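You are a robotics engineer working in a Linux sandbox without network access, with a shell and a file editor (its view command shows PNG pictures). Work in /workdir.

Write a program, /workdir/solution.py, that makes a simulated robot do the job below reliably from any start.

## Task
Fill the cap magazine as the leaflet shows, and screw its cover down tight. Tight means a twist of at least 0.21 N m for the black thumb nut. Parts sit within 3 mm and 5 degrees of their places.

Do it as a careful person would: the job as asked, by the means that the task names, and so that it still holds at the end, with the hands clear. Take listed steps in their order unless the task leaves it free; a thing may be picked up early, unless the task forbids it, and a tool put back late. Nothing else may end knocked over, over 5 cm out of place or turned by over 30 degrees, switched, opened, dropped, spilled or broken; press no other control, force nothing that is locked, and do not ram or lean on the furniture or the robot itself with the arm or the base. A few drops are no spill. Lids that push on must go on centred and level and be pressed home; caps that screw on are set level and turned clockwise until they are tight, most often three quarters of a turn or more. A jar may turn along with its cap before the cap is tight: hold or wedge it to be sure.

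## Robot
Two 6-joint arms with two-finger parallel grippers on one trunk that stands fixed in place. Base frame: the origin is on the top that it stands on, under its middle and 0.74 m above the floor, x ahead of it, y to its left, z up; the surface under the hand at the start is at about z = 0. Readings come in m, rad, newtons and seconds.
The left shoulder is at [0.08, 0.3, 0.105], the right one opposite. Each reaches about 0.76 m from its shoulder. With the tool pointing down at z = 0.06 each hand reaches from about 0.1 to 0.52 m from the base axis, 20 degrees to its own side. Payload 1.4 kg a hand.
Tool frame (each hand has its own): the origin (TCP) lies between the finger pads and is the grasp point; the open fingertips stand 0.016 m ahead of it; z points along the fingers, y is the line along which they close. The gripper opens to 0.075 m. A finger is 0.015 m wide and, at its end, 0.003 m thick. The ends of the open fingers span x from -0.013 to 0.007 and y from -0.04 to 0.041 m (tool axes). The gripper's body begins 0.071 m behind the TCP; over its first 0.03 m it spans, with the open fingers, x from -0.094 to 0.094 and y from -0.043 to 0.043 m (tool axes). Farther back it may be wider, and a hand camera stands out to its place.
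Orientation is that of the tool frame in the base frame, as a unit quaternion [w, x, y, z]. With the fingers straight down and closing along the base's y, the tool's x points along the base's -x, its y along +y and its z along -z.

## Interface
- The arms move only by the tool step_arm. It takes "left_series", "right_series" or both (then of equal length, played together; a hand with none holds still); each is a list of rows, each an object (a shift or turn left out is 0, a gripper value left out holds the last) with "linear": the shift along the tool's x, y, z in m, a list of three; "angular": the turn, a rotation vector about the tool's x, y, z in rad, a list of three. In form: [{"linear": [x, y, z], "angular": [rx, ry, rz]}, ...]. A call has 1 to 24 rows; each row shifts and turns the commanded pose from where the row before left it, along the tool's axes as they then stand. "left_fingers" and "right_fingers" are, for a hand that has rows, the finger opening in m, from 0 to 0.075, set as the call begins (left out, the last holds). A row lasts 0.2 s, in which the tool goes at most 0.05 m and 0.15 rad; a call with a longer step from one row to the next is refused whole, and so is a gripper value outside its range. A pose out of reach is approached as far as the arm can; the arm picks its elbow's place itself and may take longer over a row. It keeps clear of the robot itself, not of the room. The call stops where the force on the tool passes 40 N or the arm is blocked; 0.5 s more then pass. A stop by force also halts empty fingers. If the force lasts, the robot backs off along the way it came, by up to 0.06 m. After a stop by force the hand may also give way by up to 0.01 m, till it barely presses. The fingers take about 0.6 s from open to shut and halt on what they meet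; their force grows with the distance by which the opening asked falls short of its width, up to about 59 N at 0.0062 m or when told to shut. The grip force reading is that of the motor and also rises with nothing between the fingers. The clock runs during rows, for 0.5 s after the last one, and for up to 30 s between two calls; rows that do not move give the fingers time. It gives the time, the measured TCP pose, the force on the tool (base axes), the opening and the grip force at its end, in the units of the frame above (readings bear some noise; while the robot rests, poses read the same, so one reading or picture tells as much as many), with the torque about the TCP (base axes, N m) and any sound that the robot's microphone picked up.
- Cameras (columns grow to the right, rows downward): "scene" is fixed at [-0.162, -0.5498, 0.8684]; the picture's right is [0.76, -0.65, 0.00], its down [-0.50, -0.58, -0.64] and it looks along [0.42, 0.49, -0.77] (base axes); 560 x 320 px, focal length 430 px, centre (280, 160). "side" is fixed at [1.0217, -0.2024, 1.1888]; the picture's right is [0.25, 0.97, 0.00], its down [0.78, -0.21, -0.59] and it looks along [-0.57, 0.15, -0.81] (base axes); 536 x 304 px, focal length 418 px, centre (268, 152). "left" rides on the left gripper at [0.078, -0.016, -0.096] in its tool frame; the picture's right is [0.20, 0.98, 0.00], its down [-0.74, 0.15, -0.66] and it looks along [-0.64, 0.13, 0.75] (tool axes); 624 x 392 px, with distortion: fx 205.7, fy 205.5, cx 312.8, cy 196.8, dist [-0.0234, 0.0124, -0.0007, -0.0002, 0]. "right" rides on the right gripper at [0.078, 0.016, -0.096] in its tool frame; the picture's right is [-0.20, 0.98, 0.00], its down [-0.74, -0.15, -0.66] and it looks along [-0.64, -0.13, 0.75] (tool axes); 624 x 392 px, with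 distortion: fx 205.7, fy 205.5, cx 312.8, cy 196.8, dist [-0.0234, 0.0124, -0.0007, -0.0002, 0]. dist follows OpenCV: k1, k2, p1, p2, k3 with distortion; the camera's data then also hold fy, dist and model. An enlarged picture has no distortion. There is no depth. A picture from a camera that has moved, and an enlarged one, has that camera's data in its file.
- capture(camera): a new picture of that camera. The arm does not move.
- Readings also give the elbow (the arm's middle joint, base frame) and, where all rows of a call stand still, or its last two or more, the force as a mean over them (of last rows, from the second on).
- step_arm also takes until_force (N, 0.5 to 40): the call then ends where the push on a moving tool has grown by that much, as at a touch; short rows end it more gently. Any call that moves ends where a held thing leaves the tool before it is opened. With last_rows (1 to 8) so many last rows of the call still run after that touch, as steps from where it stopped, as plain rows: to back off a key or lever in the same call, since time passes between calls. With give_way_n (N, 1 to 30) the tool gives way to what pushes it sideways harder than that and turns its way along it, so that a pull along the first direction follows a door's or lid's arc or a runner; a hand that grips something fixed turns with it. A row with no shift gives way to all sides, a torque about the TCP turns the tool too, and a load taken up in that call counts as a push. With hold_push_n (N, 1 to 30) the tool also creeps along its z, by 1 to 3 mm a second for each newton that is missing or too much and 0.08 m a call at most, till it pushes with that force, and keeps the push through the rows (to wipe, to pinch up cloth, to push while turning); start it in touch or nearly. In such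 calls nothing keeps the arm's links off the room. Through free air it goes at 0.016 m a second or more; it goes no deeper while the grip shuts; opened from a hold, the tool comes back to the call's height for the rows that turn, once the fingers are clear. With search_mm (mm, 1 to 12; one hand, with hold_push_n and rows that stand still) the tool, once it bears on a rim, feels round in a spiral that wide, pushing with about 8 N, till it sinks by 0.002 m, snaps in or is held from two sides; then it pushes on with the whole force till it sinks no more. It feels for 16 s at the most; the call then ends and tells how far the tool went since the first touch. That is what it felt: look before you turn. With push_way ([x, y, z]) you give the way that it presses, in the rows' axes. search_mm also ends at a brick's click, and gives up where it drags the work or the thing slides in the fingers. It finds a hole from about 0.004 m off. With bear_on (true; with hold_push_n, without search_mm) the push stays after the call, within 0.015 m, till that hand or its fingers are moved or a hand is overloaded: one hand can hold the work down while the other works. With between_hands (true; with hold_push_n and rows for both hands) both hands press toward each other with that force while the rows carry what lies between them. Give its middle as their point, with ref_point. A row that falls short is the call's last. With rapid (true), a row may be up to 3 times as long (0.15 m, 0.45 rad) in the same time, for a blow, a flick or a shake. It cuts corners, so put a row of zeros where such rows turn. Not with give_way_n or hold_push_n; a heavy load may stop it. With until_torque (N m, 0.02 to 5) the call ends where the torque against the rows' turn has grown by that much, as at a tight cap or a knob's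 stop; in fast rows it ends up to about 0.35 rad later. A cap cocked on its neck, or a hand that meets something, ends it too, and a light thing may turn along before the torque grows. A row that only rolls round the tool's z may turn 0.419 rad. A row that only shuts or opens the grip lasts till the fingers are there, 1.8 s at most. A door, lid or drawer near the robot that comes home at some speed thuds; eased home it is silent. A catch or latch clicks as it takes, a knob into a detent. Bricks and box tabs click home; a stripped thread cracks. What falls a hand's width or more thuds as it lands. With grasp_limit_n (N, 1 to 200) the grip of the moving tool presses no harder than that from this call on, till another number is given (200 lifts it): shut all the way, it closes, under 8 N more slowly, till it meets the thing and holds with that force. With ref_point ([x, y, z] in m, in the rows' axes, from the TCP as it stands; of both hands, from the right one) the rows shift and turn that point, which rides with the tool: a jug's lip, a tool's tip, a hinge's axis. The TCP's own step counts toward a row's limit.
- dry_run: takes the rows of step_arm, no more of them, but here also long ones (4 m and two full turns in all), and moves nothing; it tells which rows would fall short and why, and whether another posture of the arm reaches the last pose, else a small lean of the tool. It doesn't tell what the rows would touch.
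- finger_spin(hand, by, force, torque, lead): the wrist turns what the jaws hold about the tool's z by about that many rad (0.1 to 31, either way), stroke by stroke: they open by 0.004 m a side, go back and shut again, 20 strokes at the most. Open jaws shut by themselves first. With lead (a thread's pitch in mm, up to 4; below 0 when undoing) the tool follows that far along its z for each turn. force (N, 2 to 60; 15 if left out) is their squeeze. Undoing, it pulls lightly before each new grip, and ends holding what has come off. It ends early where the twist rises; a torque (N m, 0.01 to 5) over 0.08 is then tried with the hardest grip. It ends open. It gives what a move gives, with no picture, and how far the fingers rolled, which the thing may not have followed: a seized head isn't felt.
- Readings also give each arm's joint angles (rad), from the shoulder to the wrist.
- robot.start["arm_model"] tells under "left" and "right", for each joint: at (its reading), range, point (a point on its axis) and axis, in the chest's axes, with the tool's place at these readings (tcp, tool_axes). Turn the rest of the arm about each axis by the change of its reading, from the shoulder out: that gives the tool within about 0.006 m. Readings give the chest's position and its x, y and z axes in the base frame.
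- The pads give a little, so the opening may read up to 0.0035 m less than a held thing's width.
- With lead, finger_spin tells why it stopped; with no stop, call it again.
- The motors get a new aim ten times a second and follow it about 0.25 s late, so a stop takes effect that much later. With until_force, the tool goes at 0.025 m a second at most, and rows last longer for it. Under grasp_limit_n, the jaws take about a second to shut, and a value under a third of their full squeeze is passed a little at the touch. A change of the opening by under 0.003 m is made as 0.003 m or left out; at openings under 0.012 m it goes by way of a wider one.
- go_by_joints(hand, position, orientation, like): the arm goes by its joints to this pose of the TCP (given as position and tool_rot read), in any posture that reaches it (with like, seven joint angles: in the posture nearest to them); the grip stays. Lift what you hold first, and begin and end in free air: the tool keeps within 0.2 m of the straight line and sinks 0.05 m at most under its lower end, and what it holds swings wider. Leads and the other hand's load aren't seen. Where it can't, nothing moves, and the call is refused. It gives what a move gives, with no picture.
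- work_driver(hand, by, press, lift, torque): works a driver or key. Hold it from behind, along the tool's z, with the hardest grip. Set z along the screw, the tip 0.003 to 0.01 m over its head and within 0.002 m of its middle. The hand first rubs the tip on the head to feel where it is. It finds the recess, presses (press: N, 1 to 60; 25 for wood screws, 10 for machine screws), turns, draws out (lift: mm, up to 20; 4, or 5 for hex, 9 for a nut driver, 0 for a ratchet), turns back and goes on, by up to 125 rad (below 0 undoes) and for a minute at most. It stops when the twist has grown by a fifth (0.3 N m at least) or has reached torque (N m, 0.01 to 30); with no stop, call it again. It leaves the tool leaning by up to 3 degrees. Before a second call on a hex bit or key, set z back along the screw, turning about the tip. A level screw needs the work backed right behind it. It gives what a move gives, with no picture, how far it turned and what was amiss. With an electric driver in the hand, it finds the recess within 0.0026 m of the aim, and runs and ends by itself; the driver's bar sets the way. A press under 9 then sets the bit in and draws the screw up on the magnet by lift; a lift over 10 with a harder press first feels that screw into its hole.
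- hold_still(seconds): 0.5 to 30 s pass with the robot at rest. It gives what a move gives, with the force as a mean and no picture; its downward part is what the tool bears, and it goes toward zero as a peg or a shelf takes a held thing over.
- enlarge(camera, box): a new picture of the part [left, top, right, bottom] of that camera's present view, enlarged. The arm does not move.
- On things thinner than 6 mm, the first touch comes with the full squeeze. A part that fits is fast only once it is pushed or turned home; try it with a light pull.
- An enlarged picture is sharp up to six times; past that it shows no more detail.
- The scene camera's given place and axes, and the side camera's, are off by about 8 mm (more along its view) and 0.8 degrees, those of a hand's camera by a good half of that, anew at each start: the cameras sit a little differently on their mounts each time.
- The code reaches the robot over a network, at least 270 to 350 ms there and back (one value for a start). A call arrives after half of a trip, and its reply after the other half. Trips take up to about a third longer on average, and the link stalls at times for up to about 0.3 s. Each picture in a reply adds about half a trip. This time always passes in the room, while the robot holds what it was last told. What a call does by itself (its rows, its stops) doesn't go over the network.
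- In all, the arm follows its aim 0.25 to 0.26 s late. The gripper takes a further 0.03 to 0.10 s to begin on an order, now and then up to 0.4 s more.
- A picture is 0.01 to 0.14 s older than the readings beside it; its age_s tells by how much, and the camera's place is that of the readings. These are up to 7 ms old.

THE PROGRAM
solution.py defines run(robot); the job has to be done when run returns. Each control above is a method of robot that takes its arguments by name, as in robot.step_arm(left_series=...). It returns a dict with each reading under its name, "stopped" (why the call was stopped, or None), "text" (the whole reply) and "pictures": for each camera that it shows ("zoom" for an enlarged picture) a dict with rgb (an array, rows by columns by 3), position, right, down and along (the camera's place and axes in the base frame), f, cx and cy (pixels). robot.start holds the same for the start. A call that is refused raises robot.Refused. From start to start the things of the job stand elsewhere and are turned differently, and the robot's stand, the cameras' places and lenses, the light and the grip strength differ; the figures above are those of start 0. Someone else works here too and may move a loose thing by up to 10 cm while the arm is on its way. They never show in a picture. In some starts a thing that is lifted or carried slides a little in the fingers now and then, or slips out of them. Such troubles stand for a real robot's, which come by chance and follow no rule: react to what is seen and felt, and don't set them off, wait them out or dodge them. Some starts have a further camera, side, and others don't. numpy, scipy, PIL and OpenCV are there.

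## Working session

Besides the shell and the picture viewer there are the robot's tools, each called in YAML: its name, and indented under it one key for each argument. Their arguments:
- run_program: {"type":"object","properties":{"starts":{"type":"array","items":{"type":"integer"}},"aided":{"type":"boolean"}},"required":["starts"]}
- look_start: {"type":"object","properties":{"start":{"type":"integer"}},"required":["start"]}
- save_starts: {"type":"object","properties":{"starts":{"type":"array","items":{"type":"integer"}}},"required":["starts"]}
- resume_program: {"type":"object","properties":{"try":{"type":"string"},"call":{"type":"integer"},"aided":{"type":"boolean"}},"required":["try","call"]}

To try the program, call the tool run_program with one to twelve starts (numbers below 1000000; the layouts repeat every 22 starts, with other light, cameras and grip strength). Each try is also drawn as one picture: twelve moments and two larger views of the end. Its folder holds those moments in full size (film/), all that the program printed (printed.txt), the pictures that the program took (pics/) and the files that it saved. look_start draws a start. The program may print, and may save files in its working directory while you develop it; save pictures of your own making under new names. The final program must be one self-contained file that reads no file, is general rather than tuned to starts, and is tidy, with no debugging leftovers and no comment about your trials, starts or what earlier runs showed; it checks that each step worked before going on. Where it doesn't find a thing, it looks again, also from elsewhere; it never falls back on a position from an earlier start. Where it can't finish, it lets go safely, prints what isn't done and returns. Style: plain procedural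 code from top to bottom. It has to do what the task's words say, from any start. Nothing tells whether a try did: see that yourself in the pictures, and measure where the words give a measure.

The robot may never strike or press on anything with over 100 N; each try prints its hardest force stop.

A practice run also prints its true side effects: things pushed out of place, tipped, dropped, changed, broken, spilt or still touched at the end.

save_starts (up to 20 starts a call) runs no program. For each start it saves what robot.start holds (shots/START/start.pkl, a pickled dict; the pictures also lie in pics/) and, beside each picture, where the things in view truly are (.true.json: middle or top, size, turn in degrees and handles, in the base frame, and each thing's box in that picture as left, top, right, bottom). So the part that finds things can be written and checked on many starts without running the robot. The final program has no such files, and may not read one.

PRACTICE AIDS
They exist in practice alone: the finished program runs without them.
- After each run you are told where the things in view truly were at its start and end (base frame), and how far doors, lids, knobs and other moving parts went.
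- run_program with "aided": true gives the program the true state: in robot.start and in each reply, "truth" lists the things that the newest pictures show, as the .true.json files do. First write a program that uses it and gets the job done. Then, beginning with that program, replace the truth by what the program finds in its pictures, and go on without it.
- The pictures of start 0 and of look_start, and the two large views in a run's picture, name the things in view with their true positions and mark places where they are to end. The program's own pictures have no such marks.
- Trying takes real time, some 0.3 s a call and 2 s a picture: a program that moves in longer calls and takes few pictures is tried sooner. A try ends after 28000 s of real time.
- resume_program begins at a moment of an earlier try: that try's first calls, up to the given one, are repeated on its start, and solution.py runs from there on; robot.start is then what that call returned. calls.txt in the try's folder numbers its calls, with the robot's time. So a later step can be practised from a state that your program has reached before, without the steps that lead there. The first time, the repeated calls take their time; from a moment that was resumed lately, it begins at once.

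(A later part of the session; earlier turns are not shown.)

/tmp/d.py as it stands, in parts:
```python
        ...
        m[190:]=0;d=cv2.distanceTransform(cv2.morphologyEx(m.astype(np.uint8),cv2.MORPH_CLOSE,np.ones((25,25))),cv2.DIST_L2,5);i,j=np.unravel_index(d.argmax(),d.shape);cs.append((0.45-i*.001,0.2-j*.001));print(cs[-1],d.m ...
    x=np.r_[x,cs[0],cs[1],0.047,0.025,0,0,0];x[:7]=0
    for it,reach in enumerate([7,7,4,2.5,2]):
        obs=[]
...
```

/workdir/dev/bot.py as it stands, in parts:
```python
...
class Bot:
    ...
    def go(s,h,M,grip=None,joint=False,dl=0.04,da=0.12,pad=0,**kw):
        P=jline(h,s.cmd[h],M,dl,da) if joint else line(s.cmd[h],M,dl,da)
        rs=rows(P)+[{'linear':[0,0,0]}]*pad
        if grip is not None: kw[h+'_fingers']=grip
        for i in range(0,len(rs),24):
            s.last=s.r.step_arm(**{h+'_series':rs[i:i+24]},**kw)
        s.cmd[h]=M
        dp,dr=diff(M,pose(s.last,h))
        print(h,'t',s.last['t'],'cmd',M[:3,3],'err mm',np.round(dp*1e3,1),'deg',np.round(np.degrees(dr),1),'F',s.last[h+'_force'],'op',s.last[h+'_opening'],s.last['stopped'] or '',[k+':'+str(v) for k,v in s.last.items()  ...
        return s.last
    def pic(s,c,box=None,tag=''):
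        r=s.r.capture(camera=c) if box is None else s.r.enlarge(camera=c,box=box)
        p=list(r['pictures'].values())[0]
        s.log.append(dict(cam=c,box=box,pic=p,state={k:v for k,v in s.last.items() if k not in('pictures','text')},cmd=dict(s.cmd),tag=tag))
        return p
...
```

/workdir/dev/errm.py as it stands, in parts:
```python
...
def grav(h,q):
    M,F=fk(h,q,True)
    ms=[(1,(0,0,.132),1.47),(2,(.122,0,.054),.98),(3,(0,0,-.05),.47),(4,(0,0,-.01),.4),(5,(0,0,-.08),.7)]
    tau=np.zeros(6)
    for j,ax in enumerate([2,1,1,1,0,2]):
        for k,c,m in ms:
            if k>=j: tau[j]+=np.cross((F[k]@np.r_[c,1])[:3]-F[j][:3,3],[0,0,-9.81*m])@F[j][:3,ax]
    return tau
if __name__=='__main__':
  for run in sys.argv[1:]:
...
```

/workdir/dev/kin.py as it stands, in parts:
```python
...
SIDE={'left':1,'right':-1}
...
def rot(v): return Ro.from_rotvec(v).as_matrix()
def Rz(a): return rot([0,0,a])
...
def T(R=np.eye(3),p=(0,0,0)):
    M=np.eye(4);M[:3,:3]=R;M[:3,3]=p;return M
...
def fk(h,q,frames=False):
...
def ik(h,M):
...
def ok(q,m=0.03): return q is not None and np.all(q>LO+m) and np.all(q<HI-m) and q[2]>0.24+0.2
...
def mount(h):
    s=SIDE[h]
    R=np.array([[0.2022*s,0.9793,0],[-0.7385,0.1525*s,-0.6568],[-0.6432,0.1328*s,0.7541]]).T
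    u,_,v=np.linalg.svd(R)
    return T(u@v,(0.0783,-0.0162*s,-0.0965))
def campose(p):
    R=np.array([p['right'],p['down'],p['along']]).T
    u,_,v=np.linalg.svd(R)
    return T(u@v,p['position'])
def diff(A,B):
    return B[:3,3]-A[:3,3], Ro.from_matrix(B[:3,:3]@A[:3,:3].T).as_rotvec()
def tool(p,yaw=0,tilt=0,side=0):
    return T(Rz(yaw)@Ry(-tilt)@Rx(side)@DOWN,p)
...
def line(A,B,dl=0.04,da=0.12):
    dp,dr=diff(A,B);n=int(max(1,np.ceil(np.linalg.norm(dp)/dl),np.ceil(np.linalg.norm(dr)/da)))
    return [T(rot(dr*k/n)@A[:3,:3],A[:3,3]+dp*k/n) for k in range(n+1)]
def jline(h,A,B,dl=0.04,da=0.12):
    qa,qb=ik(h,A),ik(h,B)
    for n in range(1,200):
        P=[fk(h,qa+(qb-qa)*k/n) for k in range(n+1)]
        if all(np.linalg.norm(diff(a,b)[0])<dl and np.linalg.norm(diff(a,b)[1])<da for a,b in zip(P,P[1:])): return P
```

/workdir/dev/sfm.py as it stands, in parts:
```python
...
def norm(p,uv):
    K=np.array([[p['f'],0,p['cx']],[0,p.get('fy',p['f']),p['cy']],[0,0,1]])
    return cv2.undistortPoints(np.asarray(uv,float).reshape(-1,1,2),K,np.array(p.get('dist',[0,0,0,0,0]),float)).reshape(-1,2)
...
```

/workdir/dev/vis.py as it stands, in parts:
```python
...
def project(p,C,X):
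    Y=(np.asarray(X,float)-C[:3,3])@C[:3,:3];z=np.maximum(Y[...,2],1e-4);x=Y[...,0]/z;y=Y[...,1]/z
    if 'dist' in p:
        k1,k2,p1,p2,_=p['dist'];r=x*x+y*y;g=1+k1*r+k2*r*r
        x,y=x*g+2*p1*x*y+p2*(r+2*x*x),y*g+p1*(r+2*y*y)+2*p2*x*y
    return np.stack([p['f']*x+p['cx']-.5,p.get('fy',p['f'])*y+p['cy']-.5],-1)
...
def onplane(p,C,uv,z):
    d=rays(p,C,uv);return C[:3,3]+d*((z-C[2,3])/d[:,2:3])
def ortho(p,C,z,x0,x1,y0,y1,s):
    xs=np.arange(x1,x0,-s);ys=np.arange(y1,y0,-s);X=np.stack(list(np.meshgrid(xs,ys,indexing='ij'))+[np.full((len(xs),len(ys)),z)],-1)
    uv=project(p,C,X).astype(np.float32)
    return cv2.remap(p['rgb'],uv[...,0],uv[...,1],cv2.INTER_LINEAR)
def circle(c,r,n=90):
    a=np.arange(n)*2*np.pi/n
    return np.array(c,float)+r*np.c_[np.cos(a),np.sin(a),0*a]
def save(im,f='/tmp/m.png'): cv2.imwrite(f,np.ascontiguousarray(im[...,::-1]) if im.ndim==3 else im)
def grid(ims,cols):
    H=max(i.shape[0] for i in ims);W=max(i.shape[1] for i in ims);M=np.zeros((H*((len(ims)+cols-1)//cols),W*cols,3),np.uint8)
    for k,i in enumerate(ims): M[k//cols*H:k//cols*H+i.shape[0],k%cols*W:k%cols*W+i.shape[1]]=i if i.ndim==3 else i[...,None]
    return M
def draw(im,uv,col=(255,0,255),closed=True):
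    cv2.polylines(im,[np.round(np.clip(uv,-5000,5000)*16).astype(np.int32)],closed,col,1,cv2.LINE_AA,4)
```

```bash
cd /workdir; sed -i 's/    x=np.r_\[x,cs\[0\],cs\[1\],0.047/    cs={"0":[(0.313,0.055),(0.3124,-0.057)],"1":[(0.318,0.048),(0.3135,-0.067)],"9":[(0.305,0.043),(0.305,-0.069)]}[run[-1]]\n    x=np.r_[x,cs[0],cs[1],0.05/; s/enumerate(\[7,7,4,2.5,2\])/enumerate([10,7,4,2.5,2])/' /tmp/d.py; python3 /tmp/d.py runs/006_start19 runs/006_start1 runs/006_start0 | grep -v float64
```

```text
22 rms mm 1.2804437569339815 R 0.04978769454261001 z 0.025111808258430394 gap 0.12149568805218736 [ 0.3051  0.0512  0.3019 -0.0702] [ 0. -0.  0.]
28 rms mm 0.6026625949156551 R 0.04975895261683329 z 0.02492636657256709 gap 0.12409803671122212 [ 0.3052  0.0536  0.3013 -0.0705] [-0. -0. -0.]
28 rms mm 0.38233578456536826 R 0.049886671661391345 z 0.030965542547482794 gap 0.12446058218348079 [ 0.3028  0.0557  0.2991 -0.0687] [-0.      0.      0.0001]
27 rms mm 0.37210032040538565 R 0.04987340124576402 z 0.03098139466508364 gap 0.12448790982147938 [ 0.3028  0.0557  0.2991 -0.0687] [-0.      0.      0.0001]
27 rms mm 0.3159342324443885 R 0.04982433762865162 z 0.03449426898319347 gap 0.12455944810214566 [ 0.3019  0.056   0.2983 -0.0685] [0.0027 0.5895 1.9501]
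   off deg [-1.91 -0.81 -0.38 -2.52  0.81  3.48] mount [ 0.3  1.2 -2.9] [-0.8  -0.4  -0.33] comp deg/Nm [ 0.    0.11  0.07 -0.02  0.26  0.  ]
   off deg [-1.85 -0.33 -1.15  1.68  1.32  0.87] mount [ 0.9  1.6 -3.2] [-1.25  0.01 -0.77] comp deg/Nm [ 0.    0.06  0.18  0.42 -0.01  0.  ]
4 rms mm 2.8780159404190564 R 0.05013639743143556 z 0.02489242625613063 gap 0.11608636551435383 [ 0.3163  0.0487  0.3017 -0.0665] [ 0. -0. -0.]
15 rms mm 1.9398622917016133 R 0.04997633276320874 z 0.025414469570941088 gap 0.1165627060879976 [ 0.3115  0.0517  0.3019 -0.0645] [0. 0. 0.]
22 rms mm 0.4963514658282922 R 0.04956029308123937 z 0.027095405675486284 gap 0.1238643588682142 [ 0.3043  0.0594  0.3024 -0.0645] [-0. -0. -0.]
29 rms mm 0.3417834979231385 R 0.04963584354629066 z 0.02888210354966324 gap 0.12432569794843658 [ 0.301   0.0614  0.3007 -0.063 ] [-0.0061 -0.     -0.    ]
29 rms mm 0.3016823695861213 R 0.04966010445447328 z 0.030425176398256013 gap 0.1243693427042983 [ 0.3002  0.0624  0.3003 -0.062 ] [-0.008   0.3852 -0.5401]
   off deg [ 0.25  0.38 -1.03 -0.13 -0.04  1.51] mount [ 3.1  0.6 -1.9] [-0.44 -0.02 -0.37] comp deg/Nm [ 0.    0.03  0.21 -0.01 -0.25  0.  ]
   off deg [ 0.01  0.44 -0.1  -0.59  0.03  0.21] mount [ 0.6 -2.8  3.2] [-0.72 -0.07  0.1 ] comp deg/Nm [0.   0.02 0.06 0.1  0.64 0.  ]
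22 rms mm 2.1191100593526566 R 0.05000676715013942 z 0.025009945000755516 gap 0.11252524471938836 [ 0.3129  0.0555  0.3121 -0.057 ] [ 0.  0. -0.]
27 rms mm 0.42581046431806074 R 0.049915213786194984 z 0.02523737492093623 gap 0.12468980507679656 [ 0.31    0.0668  0.3112 -0.0579] [-0.  0.  0.]
31 rms mm 0.3136063305441808 R 0.04967854093173903 z 0.03138520736399441 gap 0.12417334124462037 [ 0.3067  0.068   0.3081 -0.0562] [-0.  0.  0.]
31 rms mm 0.32960074137821177 R 0.049665655909513794 z 0.03145972359133081 gap 0.12424643080719101 [ 0.3067  0.068   0.308  -0.0562] [-0.0001  0.     -0.    ]
31 rms mm 0.3151816107481972 R 0.049676357931556434 z 0.03202527234632649 gap 0.12427243685030333 [ 0.3067  0.0682  0.308  -0.056 ] [ 0.0011  0.5779 -0.3437]
   off deg [-0.29 -0.54 -0.33 -1.27  2.69 -0.39] mount [ 2.4 -3.4 -6.7] [-0.   -0.14 -0.27] comp deg/Nm [-0.    0.06  0.12 -0.41  0.2  -0.  ]
   off deg [ 0.07 -0.03 -1.25 -2.61  3.13  4.52] mount [5.4 1.  0.3] [-0.66 -0.01 -0.09] comp deg/Nm [-0.    0.02  0.18  0.02  0.   -0.  ]
```

View /tmp/m.png

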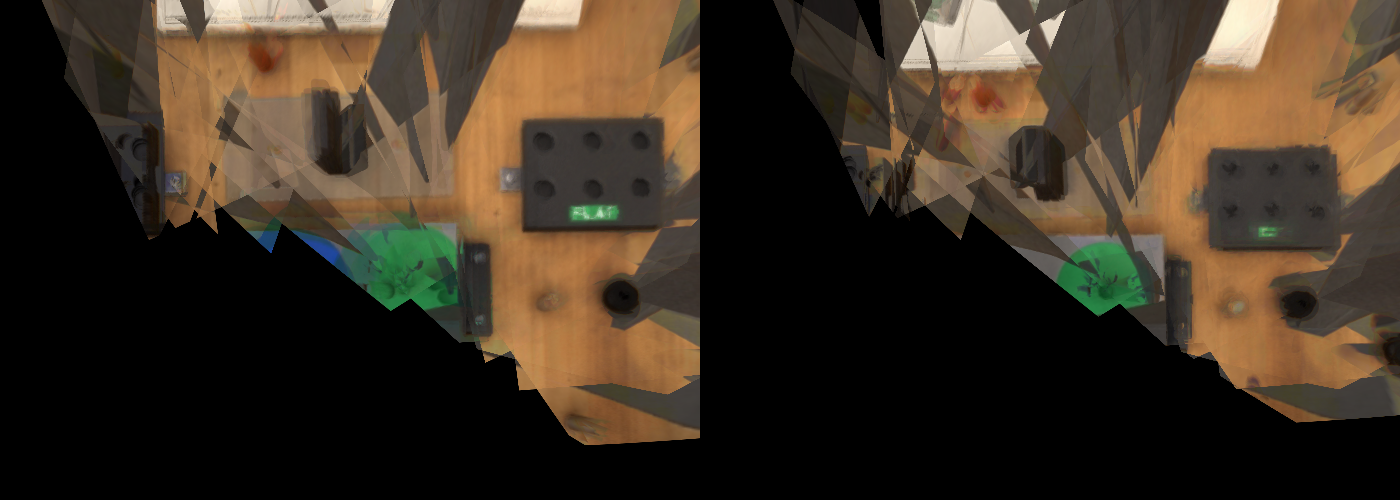

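```bash
cd /workdir; cat >> dev/bot.py <<'EOF'
from vis import project
LENS={'f':205.7,'fy':205.5,'cx':312.8,'cy':196.8,'dist':[-0.0234,0.0124,-0.0007,-0.0002,0]}
HAND=np.array([[0,.045,.016],[0,-.045,.016],[.1,0,-.09],[.09,0,-.08],[-.09,.06,-.07],[-.09,-.06,-.07],[-.02,.09,-.06],[-.02,-.09,-.06],[-.044,0,-.2]])
def views(h,X,rng,n,dist=(.14,.25),elev=(40,90),zmin=0.1,row=(50,150),col=(170,460),xmax=.53):
    out=[]
    for _ in range(400):
        N=3000
        for _ in range(N):
            az=rng.uniform(-np.pi,np.pi);el=np.radians(rng.uniform(*elev));d=rng.uniform(*dist)
            v=-np.array([np.cos(az)*np.cos(el),np.sin(az)*np.cos(el),np.sin(el)])
            u=np.array([(rng.uniform(*col)-312)/205,(rng.uniform(*row)-196)/205,1]);u/=np.linalg.norm(u)
            R=rot(v*rng.uniform(-np.pi,np.pi))@Ro.align_vectors([v],[u])[0].as_matrix()
            M=T(R,np.array(X)-v*d)@np.linalg.inv(mount(h))
            P=HAND@M[:3,:3].T+M[:3,3]
            if P[:,2].min()<zmin or P[:,0].max()>xmax or M[2,2]>-0.6 or np.hypot(P[:,0],P[:,1]).min()<0.14 or np.hypot(P[:,0]-.06,abs(P[:,1])-.3).min()<0.12: continue
            if not ok(ik(h,M),0.08): continue
            out.append(M)
            if len(out)==n: return out
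    return out
def box(h,M,X,r):
    C=M@mount(h);uv=project(LENS,C,X);d=(np.array(X)-C[:3,3])@C[:3,2];k=205*r/d*np.linalg.norm(np.array(X)-C[:3,3])/d
    return [int(max(0,uv[0]-k)),int(max(0,uv[1]-k)),int(min(624,uv[0]+k)),int(min(392,uv[1]+k))]
def safe(b,h,M,zmin=0.1):
    A=b.cmd[h];P=jline(h,A,M)
    if min((HAND@p[:3,:3].T+p[:3,3])[:,2].min() for p in P)<zmin-0.005:
        q=(ik(h,A)+ik(h,M))/2;V=fk(h,np.r_[q[0],0.1,1.2,1.2,0,q[5]]);b.go(h,V,joint=True)
    b.go(h,M,joint=True,pad=1)
EOF
sed -i "s/        print(h,'t'/        print(file=open('out.txt','a'),*(h,'t'/; s/if 'reach' in k or 'sound' in k\])/if 'reach' in k or 'sound' in k]))/" dev/bot.py
cat > solution.py <<'EOF'
import sys;sys.path.insert(0,'/workdir/dev')
from bot import *
def run(robot):
    b=Bot(robot)
    rng=np.random.default_rng(1)
    for h in SIDE:
        s=SIDE[h];o='left' if h=='right' else 'right'
        b.go(o,tool((0.25,-0.5*s,0.13),-0.8*s),joint=True)
        X=(0.307,0.006,0.03)
        for M in views(h,X,rng,14,dist=(.17,.3),elev=(45,90),row=(70,130),col=(200,420)):
            safe(b,h,M);b.pic(h,box(h,M,X,0.13),tag='mag')
        things={'left':[('spindle',(0.307,0.068,0.06),0.04),('drum',(0.191,0.221,0.015),0.065),('dome',(0.361,0.38,0.011),0.03),('cover',(0.443,0.005,0.013),0.13)],
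                'right':[('flat',(0.377,-0.412,0.011),0.03),('nut',(0.291,-0.269,0.008),0.035),('tray',(0.43,-0.21,0.01),0.1)]}[h]
        for name,X,r in things:
            for el in((75,90),(50,65),(50,65),(20,35),(20,35)):
                for M in views(h,X,rng,1,dist=(.14,.25),elev=el,zmin=0.095 if name in('spindle','cover') else 0.06):
                    safe(b,h,M,0.1);b.pic(h,box(h,M,X,r),tag=name)
    b.go('right',tool((0.3,-0.2,0.14),0),joint=True)
    b.go('left',tool((0.3,0.2,0.17),-1.57,0.9),joint=True)
    for yaw,g in((0,.075),(1.57,.075),(-1.57,0.075),(-1.57,0.02)):
        b.go('right',tool((0.3,-0.15,0.14),yaw+.2*(yaw<0)),joint=True,grip=g,pad=2);b.pic('left',box('left',b.cmd['left'],(0.3,-0.15,0.24),0.17),tag='hand')
    b.save()
EOF
```

```text
(no output)
```

run_program:
  starts: [0]

```text
start 0: the program ran to its end; ended at 371 s after 173 calls; force stops 0; side effects: none; picture: runs/007_start0/film.png
truly, at the start (base frame, m): blue drum middle [0.191, 0.221, 0.015], turned 70.0 degrees; domed weld cap middle [0.518, 0.323, 0.011], turned 180.0 degrees; domed weld cap middle [0.525, 0.225, 0.011], turned -154.0 degrees; domed weld cap middle [0.198, 0.128, 0.011], turned 166.0 degrees; domed weld cap middle [0.361, 0.38, 0.011], turned -142.0 degrees; domed weld cap middle [0.528, 0.076, 0.011], turned -11.0 degrees; green drum middle [0.135, -0.068, 0.015], turned -99.0 degrees; flat weld cap middle [0.286, -0.199, 0.011], turned 97.0 degrees; flat weld cap middle [0.377, -0.412, 0.011], turned -137.0 degrees; flat weld cap middle [0.524, -0.354, 0.011], turned 76.0 degrees; flat weld cap middle [0.149, -0.183, 0.011], turned -4.0 degrees; clear magazine cover middle [0.443, 0.005, 0.013], turned -89.0 degrees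; black thumb nut middle [0.237, -0.383, 0.008], turned 175.0 degrees; black thumb nut middle [0.291, -0.269, 0.008], turned 102.0 degrees; leaflet middle [0.654, -0.025, 0.133], turned -90.0 degrees
truly, at the end (base frame, m): blue drum middle [0.191, 0.221, 0.015], turned 70.0 degrees; domed weld cap middle [0.518, 0.323, 0.011], turned 180.0 degrees; domed weld cap middle [0.525, 0.225, 0.011], turned -154.0 degrees; domed weld cap middle [0.198, 0.128, 0.011], turned 166.0 degrees; domed weld cap middle [0.361, 0.38, 0.011], turned -142.0 degrees; domed weld cap middle [0.528, 0.076, 0.011], turned -11.0 degrees; green drum middle [0.135, -0.068, 0.015], turned -99.0 degrees; flat weld cap middle [0.286, -0.199, 0.011], turned 97.0 degrees; flat weld cap middle [0.377, -0.412, 0.011], turned -137.0 degrees; flat weld cap middle [0.524, -0.354, 0.011], turned 76.0 degrees; flat weld cap middle [0.168, -0.224, 0.011], turned -5.0 degrees; flat weld cap middle [0.149, -0.183, 0.011], turned -4.0 degrees; clear magazine cover middle [0.443, 0.005, 0.013], turned -89.0 degrees; black thumb nut middle [0.237, -0.383, 0.008], turned 175.0 degrees; black thumb nut middle [0.291, -0.269, 0.008], turned 102.0 degrees; leaflet middle [0.654, -0.025, 0.133], turned -90.0 degrees
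```

```bash
cd /workdir; cat > /tmp/v.py <<'EOF'
import sys;sys.path.insert(0,'/workdir/dev')
from vis import *
import pickle
L=pickle.load(open('runs/007_start0/log.pkl','rb'))
print([(i,e['tag']) for i,e in enumerate(L) if e['tag']!='mag'])
def crop(e):
    im=e['pic']['rgb'];w=im.shape[1];return cv2.resize(im[:,w//2-196:w//2+196],(300,300),interpolation=cv2.INTER_AREA)
save(grid([crop(e) for e in L if e['tag'] in('spindle','drum','dome','flat','nut')],5))
save(grid([e['pic']['rgb'][:,110:520] for e in L if e['tag']=='hand'],4),'/tmp/m2.png')
print(L[14]['box'],L[14]['pic']['rgb'].shape,{k:v for k,v in L[14]['pic'].items() if k!='rgb'})
EOF
python3 /tmp/v.py
```

```text
[(14, 'spindle'), (15, 'spindle'), (16, 'spindle'), (17, 'spindle'), (18, 'spindle'), (19, 'drum'), (20, 'drum'), (21, 'drum'), (22, 'drum'), (23, 'drum'), (24, 'dome'), (25, 'dome'), (26, 'dome'), (27, 'dome'), (28, 'dome'), (29, 'cover'), (30, 'cover'), (31, 'cover'), (32, 'cover'), (33, 'cover'), (48, 'flat'), (49, 'flat'), (50, 'flat'), (51, 'flat'), (52, 'flat'), (53, 'nut'), (54, 'nut'), (55, 'nut'), (56, 'nut'), (57, 'nut'), (58, 'tray'), (59, 'tray'), (60, 'tray'), (61, 'tray'), (62, 'tray'), (63, 'hand'), (64, 'hand'), (65, 'hand'), (66, 'hand')]
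[352, 86, 444, 179] (388, 624, 3) {'position': array([0.3262, 0.0465, 0.2841]), 'right': array([-0.9443, -0.0986, -0.3138]), 'down': array([-0.2203,  0.8981,  0.3807]), 'along': array([ 0.2443,  0.4286, -0.8698]), 'f': 849.1, 'cx': -42.6, 'cy': 461.8, 'age_s': 0.019}
```

View /tmp/m.png

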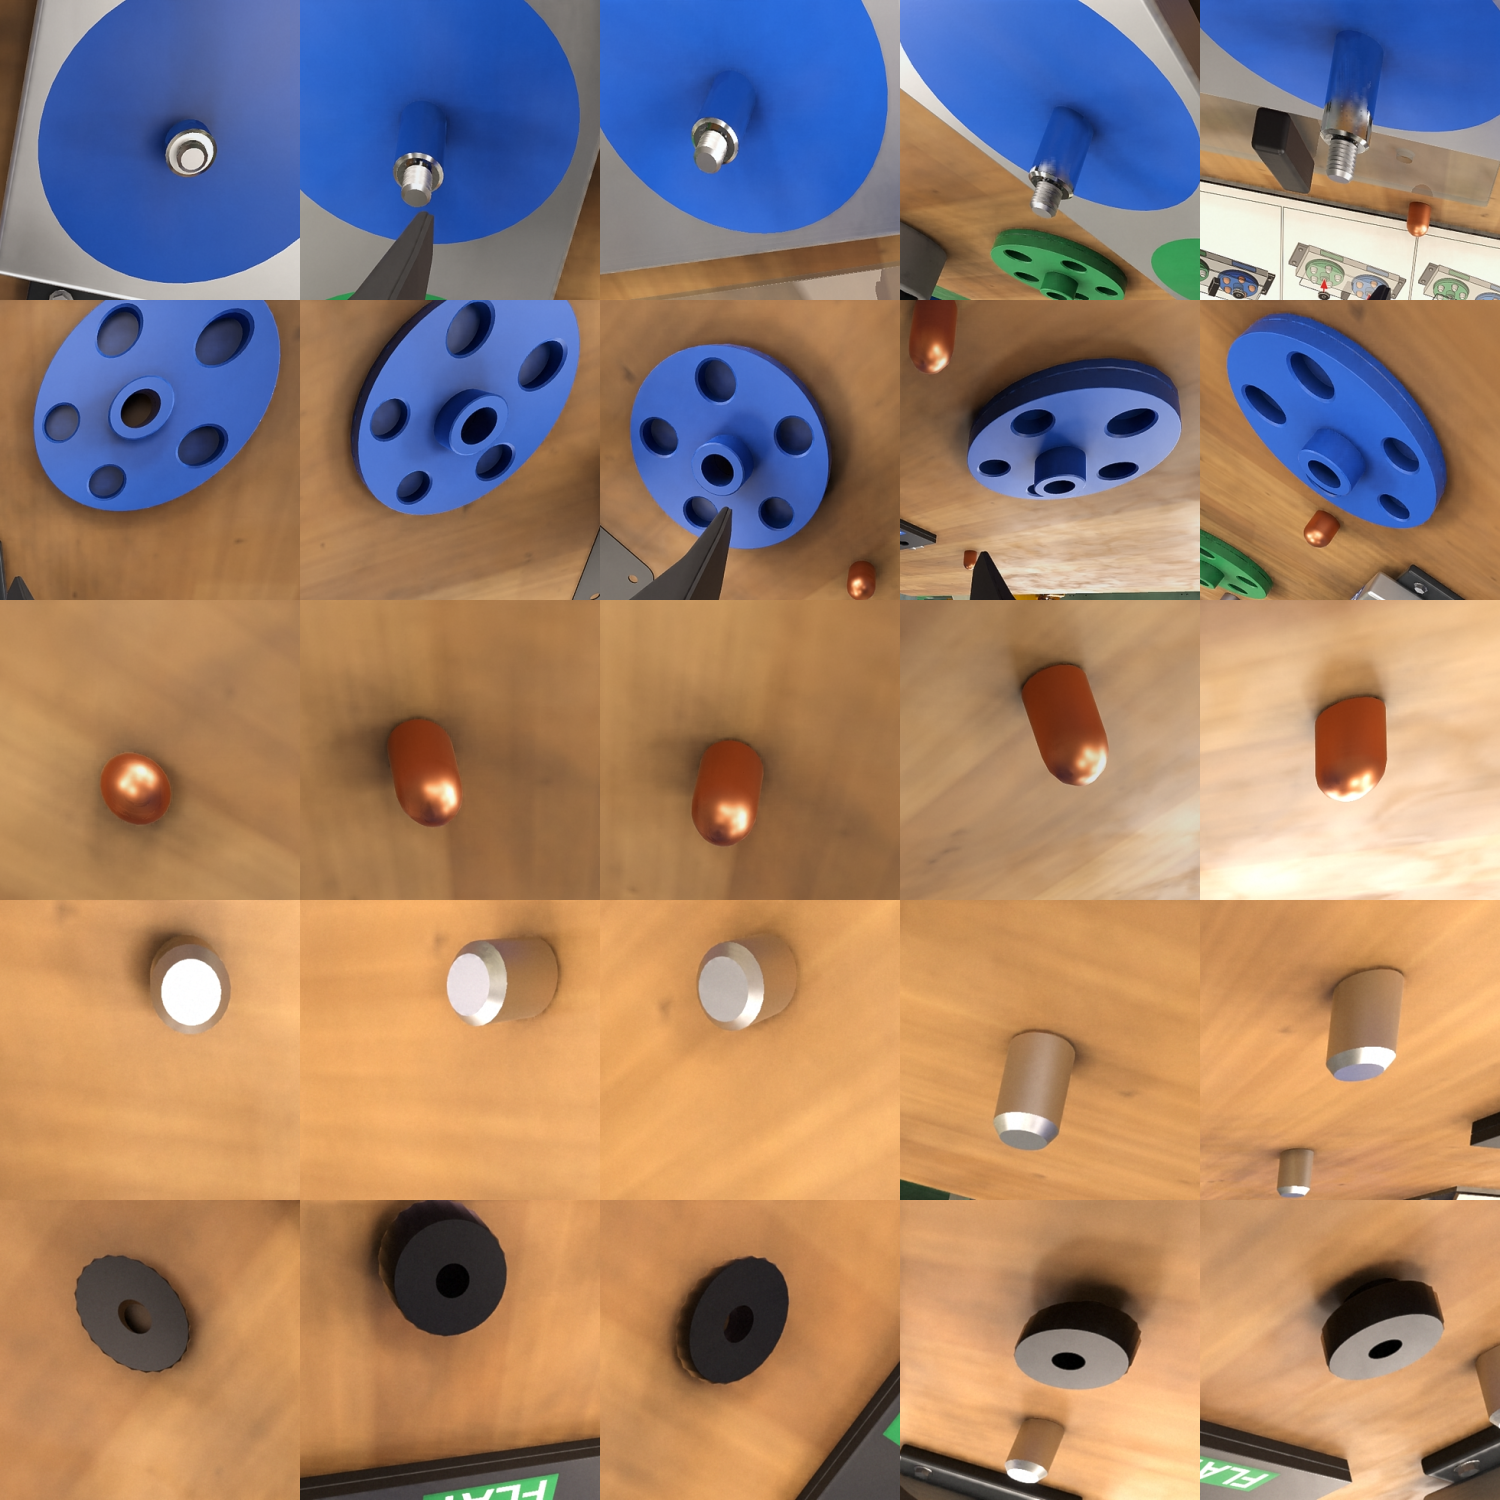

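View /tmp/m2.png

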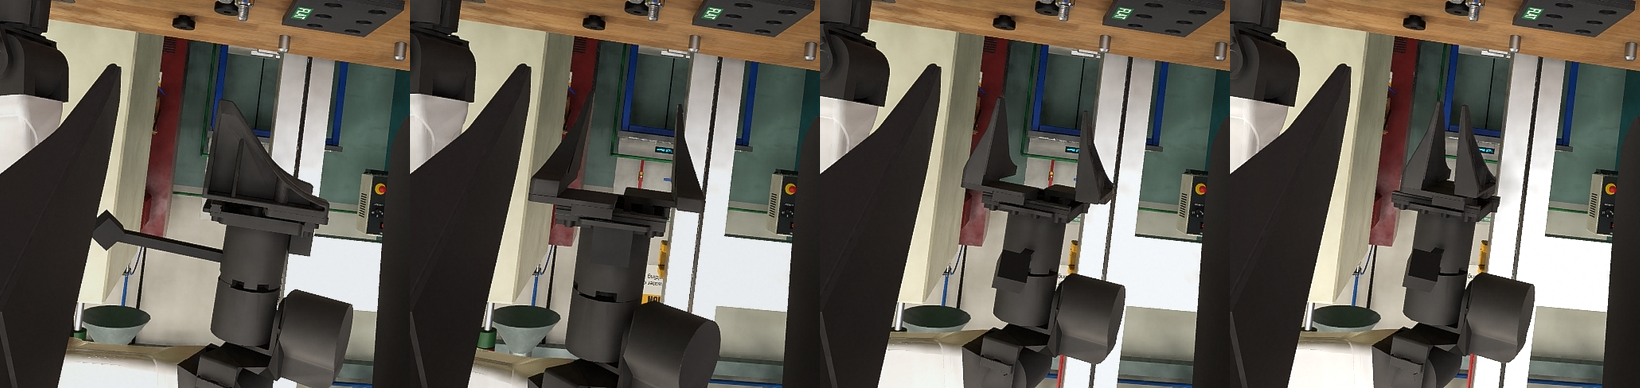

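```bash
cd /workdir; cat > /tmp/c.py <<'EOF'
import sys;sys.path.insert(0,'/workdir/dev')
from vis import *
import pickle
from errm import grav
from scipy.optimize import least_squares
run='runs/007_start0'
A=pickle.load(open(run+'/log.pkl','rb'));L=[e for e in A if e['tag']=='mag']
for e in A:
    h=e['cam'];e['q']=ik(h,campose(e['pic'])@np.linalg.inv(mount(h)));e['tau']=grav(h,e['q'])
x=pickle.load(open('runs/006_start0/disc.pkl','rb'));x[49:]=0
def cam(e,x):
    h=e['cam'];p=x[7:25] if h=='left' else x[25:43]
    return fk(h,e['q']+p[:6]+p[12:18]*e['tau'])@mount(h)@T(rot(p[9:12]),p[6:9])
def edges(e,C,reach):
    f=e['pic']['rgb'].astype(np.float32);obs=[]
    for k in(0,1):
        c=np.r_[x[43+2*k:45+2*k],x[48]];P=circle(c,x[47]);uv=project(e['pic'],C,P);n=project(e['pic'],C,circle(c,x[47]+1e-4))-uv
        t=np.roll(uv,1,0)-np.roll(uv,-1,0);nn=np.c_[t[:,1],-t[:,0]];nn/=np.linalg.norm(nn,axis=1)[:,None]+1e-9;nn*=np.sign((nn*n).sum(1))[:,None]
        ch=f[...,2-k]-f[...,0];s=np.arange(-reach-2,reach+2.01,.25);Q=uv[:,None]+s[None,:,None]*nn[:,None]
        v=map_coordinates(ch,[Q[...,1],Q[...,0]],order=1,cval=np.nan);br=map_coordinates(f.min(2),[Q[:,-1,1],Q[:,-1,0]],order=1)
        good=(v[:,0]-v[:,-1]>40)&(br>70)&(v[:,0]>40)&(abs(v[:,-1])<30)
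        v=v[good];a=(v-v[:,-1:])/(v[:,:1]-v[:,-1:]);pos=s[0]+.25*(np.clip((a-.5)*1.5+.5,0,1).sum(1)-.5)
        obs.append(uv[good]+pos[:,None]*nn[good])
    return obs
def rr(e,C,obs):
    return np.concatenate([(np.linalg.norm(onplane(e['pic'],C,uv,x[48])[:,:2]-x[43+2*k:45+2*k],axis=1)-x[47])*1e3 for k,uv in enumerate(obs) if len(uv)])
for R,G in((.0497,.124),(.05,.124),(0.0498,.124)):
  x[47]=R;x[48]=0.032;m=(x[43:45]+x[45:47])/2;d=x[43:45]-m;d*=G/2/np.linalg.norm(d);x[43:45]=m+d;x[45:47]=m-d
  out=[]
  for e in L:
    C=cam(e,x)
    for reach in(12,4,2):
        o=edges(e,C,reach);r=least_squares(lambda p:rr(e,T(rot(p[3:])@C[:3,:3],C[:3,3]+p[:3]),o)/.1,np.zeros(6),loss='soft_l1');C=T(rot(r.x[3:])@C[:3,:3],C[:3,3]+r.x[:3])
    e['C']=C;e['n']=min(map(len,o));out.append(np.median(abs(r.fun))*.148)
  print(R,G,np.mean(out),[e['n'] for e in L])
L=[e for e in L if e['n']>45]
for model in('off','grav'):
    def res(x,full=False):
        G=T(Rz(x[3]),x[:3])@T(rot([x[4],x[5],0]));out=[]
        if model=='off': x=x.copy();x[19:25]=0;x[37:43]=0
        for e in L:
            C=e['C'].copy();C[:3,3]=(C[:3,3]-[.3,0,.03])*(1+x[6])+[.3,0,.03];C=G@C;M=cam(e,x)
            D=M@np.linalg.inv(C);P=np.array([.307,.006,.032,1]);out.append(np.r_[(D@P-P)[:3]*1e3/.4,diff(C,M)[1]*57.3/.15])
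        if full: return np.array(out)*([.4]*3+[.15]*3)
        w=np.r_[[25]*6,[300]*3,[150]*3,[100]*6]
        return np.r_[np.ravel(out),x[7:25]*w,x[25:43]*w,x[4:6]*1e4]
    y=x[:43].copy();y[:7]=0;r=least_squares(res,y);y=r.x;R=res(y,True);print(model,R.std(0),y[:7])
    for p in(y[7:25],y[25:43]): print('   off deg',np.degrees(p[:6]).round(2),'mount',(p[6:9]*1e3).round(1),np.degrees(p[9:12]).round(2),'comp deg/Nm',np.degrees(p[12:]).round(2))
print(R.round(2))
G=T(Rz(y[3]),y[:3]);cs=[(G@np.r_[(np.r_[x[43+2*k:45+2*k],.032]-[.3,0,.03])*(1+y[6])+[.3,0,.03],1])[:3] for k in(0,1)];print(cs)
for e in A: e['C']=cam(e,y)
pickle.dump((A,cs),open('/tmp/A.pkl','wb'))
EOF
python3 /tmp/c.py
```

```text
0.0497 0.124 0.08458757641098387 [85, 53, 60, 69, 39, 85, 79, 45, 77, 63, 87, 90, 59, 74, 44, 81, 70, 36, 78, 66, 90, 58, 41, 49, 67, 38, 47, 66]
0.05 0.124 0.12172572961406702 [85, 54, 60, 69, 39, 85, 79, 45, 77, 63, 87, 90, 59, 74, 44, 80, 70, 36, 78, 66, 90, 58, 41, 49, 67, 38, 47, 66]
0.0498 0.124 0.06733509146019921 [85, 53, 60, 69, 39, 85, 79, 45, 77, 63, 87, 90, 59, 74, 44, 80, 70, 36, 79, 66, 90, 58, 41, 49, 67, 38, 47, 66]
off [0.6625 0.5529 0.4865 0.1427 0.2648 0.1485] [ 0.0042 -0.0019 -0.0029  0.003   0.      0.      0.0056]
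   off deg [ 0.02  0.2   0.17 -1.68  2.76 -0.61] mount [ 1.2 -3.4 -7.1] [ 0.07 -0.07 -0.06] comp deg/Nm [-16.47 -30.65  -7.34  27.48   5.93   3.12]
   off deg [ 0.14  0.34 -0.09 -3.21  2.22  4.6 ] mount [ 4.4  2.1 -0.1] [-0.38  0.33 -0.04] comp deg/Nm [ 3.33 -3.57  7.45 14.89  1.59 -7.99]
grav [0.5993 0.4391 0.4153 0.1396 0.1886 0.1558] [ 0.0026 -0.0015 -0.0022  0.0008  0.      0.      0.002 ]
   off deg [-0.19 -0.32  0.33 -1.48  2.75 -0.54] mount [ 1.3 -4.6 -5.1] [ 0.11 -0.09 -0.09] comp deg/Nm [-0.    0.03 -0.06  0.46  0.74  0.  ]
   off deg [ 0.21 -1.1  -1.93 -2.94  2.31  4.41] mount [4.5 0.8 2.3] [-0.44  0.26 -0.1 ] comp deg/Nm [0.   0.12 0.36 0.14 0.8  0.  ]
[[-1.42 -0.54 -0.12 -0.03  0.18 -0.11]
 [-0.39 -0.34  0.24 -0.01  0.08 -0.17]
 [ 0.6   0.45 -0.02 -0.23  0.21  0.2 ]
 [-0.79 -0.31 -0.34 -0.09  0.11 -0.18]
 [-0.44 -0.34  0.42 -0.06  0.06 -0.06]
 [ 0.35 -0.31  0.32 -0.16 -0.09 -0.12]
 [ 0.08 -0.1  -0.18  0.12  0.02  0.13]
 [-0.03  0.6   0.11  0.06  0.07 -0.06]
 [ 0.17  0.3  -0.16  0.    0.11  0.15]
 [ 0.71 -0.69  0.07 -0.26 -0.09 -0.11]
 [ 0.43  0.74 -0.3  -0.02  0.17  0.17]
 [ 0.71  0.51  0.07 -0.07  0.04  0.19]
 [ 0.7  -0.07  1.16  0.42 -0.3  -0.02]
 [-0.12 -0.21  0.26  0.09  0.01  0.01]
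 [ 1.02 -0.36 -0.73  0.09  0.5  -0.06]
 [-0.48  0.52  0.08  0.1   0.5   0.32]
 [ 0.53 -0.27 -0.37  0.01  0.05 -0.31]
 [-0.79  0.53 -0.05 -0.03 -0.32  0.04]
 [-0.2  -0.06 -0.91 -0.04  0.13 -0.14]
 [-0.25  0.66 -0.11  0.19  0.    0.22]
 [-0.63 -0.17  0.45  0.07 -0.03 -0.07]
 [ 0.21 -0.55  0.12 -0.01  0.13 -0.01]]
[array([0.3092, 0.067 , 0.0298]), array([ 0.3107, -0.0573,  0.0298])]
```

```bash
cd /workdir; cat > /tmp/o.py <<'EOF'
import sys;sys.path.insert(0,'/workdir/dev')
from vis import *
import pickle
from scipy.optimize import minimize
A,cs=pickle.load(open('/tmp/A.pkl','rb'))
def grad(e):
    f=cv2.GaussianBlur(np.log(e['pic']['rgb'].astype(np.float32)+20),(0,0),1.2)
    return np.sqrt((cv2.Sobel(f,-1,1,0)**2+cv2.Sobel(f,-1,0,1)**2).sum(2))**.5
def side(e,c,hw,z0,z1,s,circs=()):
    C=e['C'];d=np.array(c)-C[:3,3];u=np.cross(d,[0,0,1]);u/=np.linalg.norm(u)
    a=np.arange(-hw,hw,s);z=np.arange(z1,z0,-s);X=np.array([c[0],c[1],0])+a[None,:,None]*u+z[:,None,None]*np.array([0,0,1])
    uv=project(e['pic'],C,X).astype(np.float32);im=cv2.remap(e['pic']['rgb'],uv[...,0],uv[...,1],cv2.INTER_CUBIC)
    im=(255*(im/255.)**.7).astype(np.uint8)
    for r,zz in circs:
        P=circle([c[0],c[1],zz],r)-C[:3,3];n=np.cross(u,[0,0,1]);P=C[:3,3]+P*((d@n)/(P@n))[:,None]
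        for p in P[::2]:
            cv2.circle(im,(int(round((((p-c)@u)+hw)/s)),int(round((z1-p[2])/s))),0,(0,255,0),-1)
    for zz in np.arange(np.ceil(z0/.005)*.005,z1,.005):
        y=int(round((z1-zz)/s));cv2.line(im,(0,y),(8,y),(255,255,0));cv2.putText(im,f'{zz*1e3:.0f}',(9,y+4),0,.35,(255,255,0))
    return im
def fit(e,c,circs,free=2):
    g=grad(e)
    def sc(p):
        P=np.vstack([circle([c[0]+p[0]*1e-3,c[1]+p[1]*1e-3,z],r) for r,z in circs]);uv=project(e['pic'],e['C'],P);return -map_coordinates(g,uv.T[::-1],order=1).mean()
    b=min(((sc([a,b]),a,b) for a in np.arange(-4,4.1,.5) for b in np.arange(-4,4.1,.5)));p=minimize(sc,b[1:],method='Nelder-Mead').x
    return np.r_[c[:2]+p*1e-3,c[2]]
if __name__=='__main__':
    ims=[]
    sp=[(.008,.03),(.008,.0605),(.0065,.062),(.004,.062),(.004,.078)]
    for i in(17,18): ims.append(side(A[i],cs[0],.018,.022,.086,.00012,sp))
    dm=[(.008,0),(.008,.015),(.001,.023)]
    for i in(27,28): ims.append(side(A[i],np.array([.361,.38,.011]),.018,-.01,.03,.00012,dm))
    fl=[(.008,0),(.008,.02),(.0055,.023)]
    r2=[]
    for i in(51,52): r2.append(side(A[i],fit(A[i],np.array([.377,-.412,.011]),fl),.018,-.01,.03,.00012,fl))
    nt=[(.015,.015),(.015,.006),(.004,.015),(.009,0)]
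    for i in(56,57): r2.append(side(A[i],fit(A[i],np.array([.291,-.269,.011]),nt[::2]),.018,-.012,.028,.00012,nt))
    save(np.vstack([grid(ims,4),grid(r2,4)]))
EOF
python3 /tmp/o.py
```

```text
(no output)
```

View /tmp/m.png

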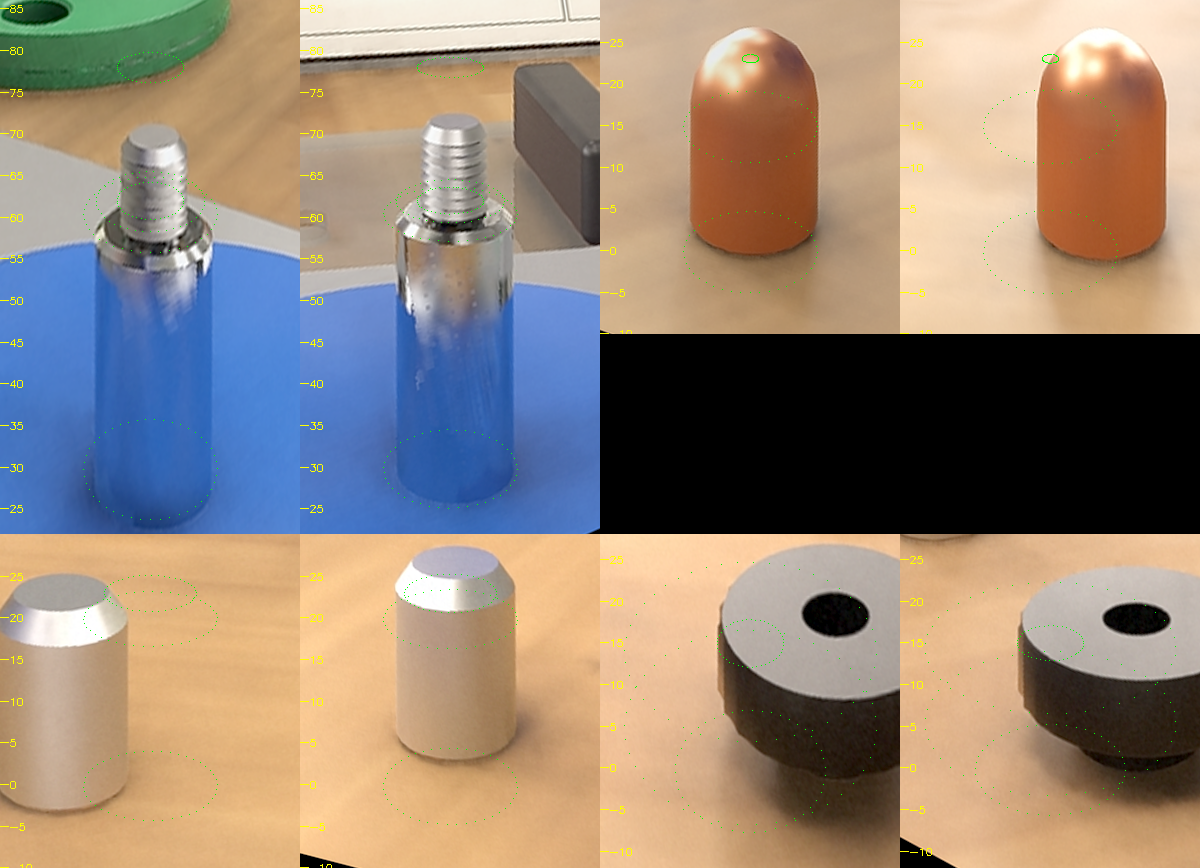

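```bash
cd /workdir; cat > /tmp/o2.py <<'EOF'
import sys;sys.path.insert(0,'/tmp')
from o import *
ims=[]
c=np.array([.191,.221,.015])
for i in(22,): ims.append(side(A[i],c,.055,-.03,.05,.0002))
def top(e,z,c,hw,hh,s):
    im=ortho(e['pic'],e['C'],z,c[0]-hh,c[0]+hh,c[1]-hw,c[1]+hw,s);return (255*(im/255.)**.8).astype(np.uint8)
ims.append(top(A[21],.014,c,.055,.055,.0002))
ims.append(top(A[19],.014,c,.055,.055,.0002))
r2=[top(A[i],.003,(.443,.005),.13,.07,.00032) for i in(29,30)]
save(grid([grid(ims,3),grid(r2,2)],1))
EOF
python3 /tmp/o2.py
```

```text
(no output)
```

View /tmp/m.png

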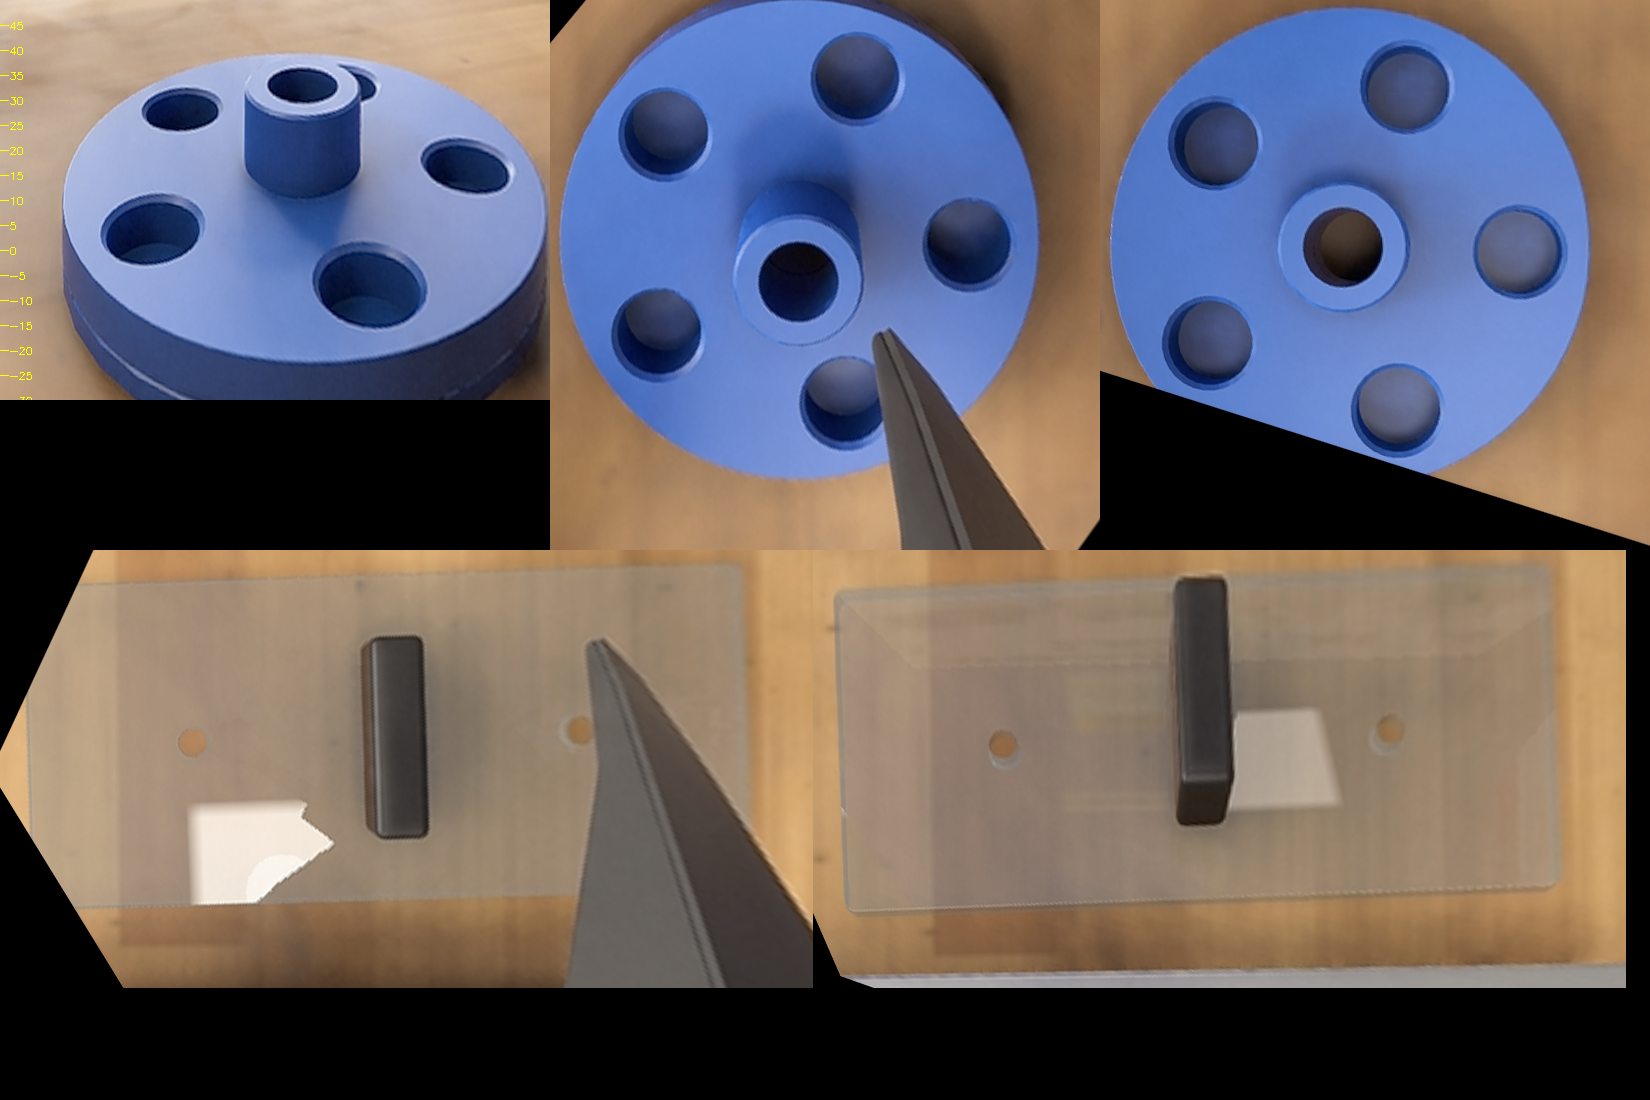

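```bash
cd /workdir; cat > /tmp/v.py <<'EOF'
import sys;sys.path.insert(0,'/workdir/dev')
from vis import *
import pickle
L=[e for e in pickle.load(open('runs/006_start1/log.pkl','rb')) if e['tag']=='finger' and e['box']]
ims=[]
for e in L:
    h=e['cam'];im=(255*(e['pic']['rgb']/255.)**.55).astype(np.uint8);g=e['state'][h+'_opening'];print(h,g)
    for s in(1,-1):
        draw(im,project(e['pic'],mount(h),[[.007,s*g/2,-.02],[.007,s*g/2,.016],[-.013,s*g/2,.016],[-.013,s*g/2,-.02]]),closed=False)
    ims.append(im)
save(grid([ims[i] for i in(0,2,3,4,6,7)],3))
EOF
python3 /tmp/v.py
```

```text
left 0.0749
left 0.0448
left 0.0201
left 0.0
right 0.0749
right 0.0448
right 0.0201
right 0.0
```

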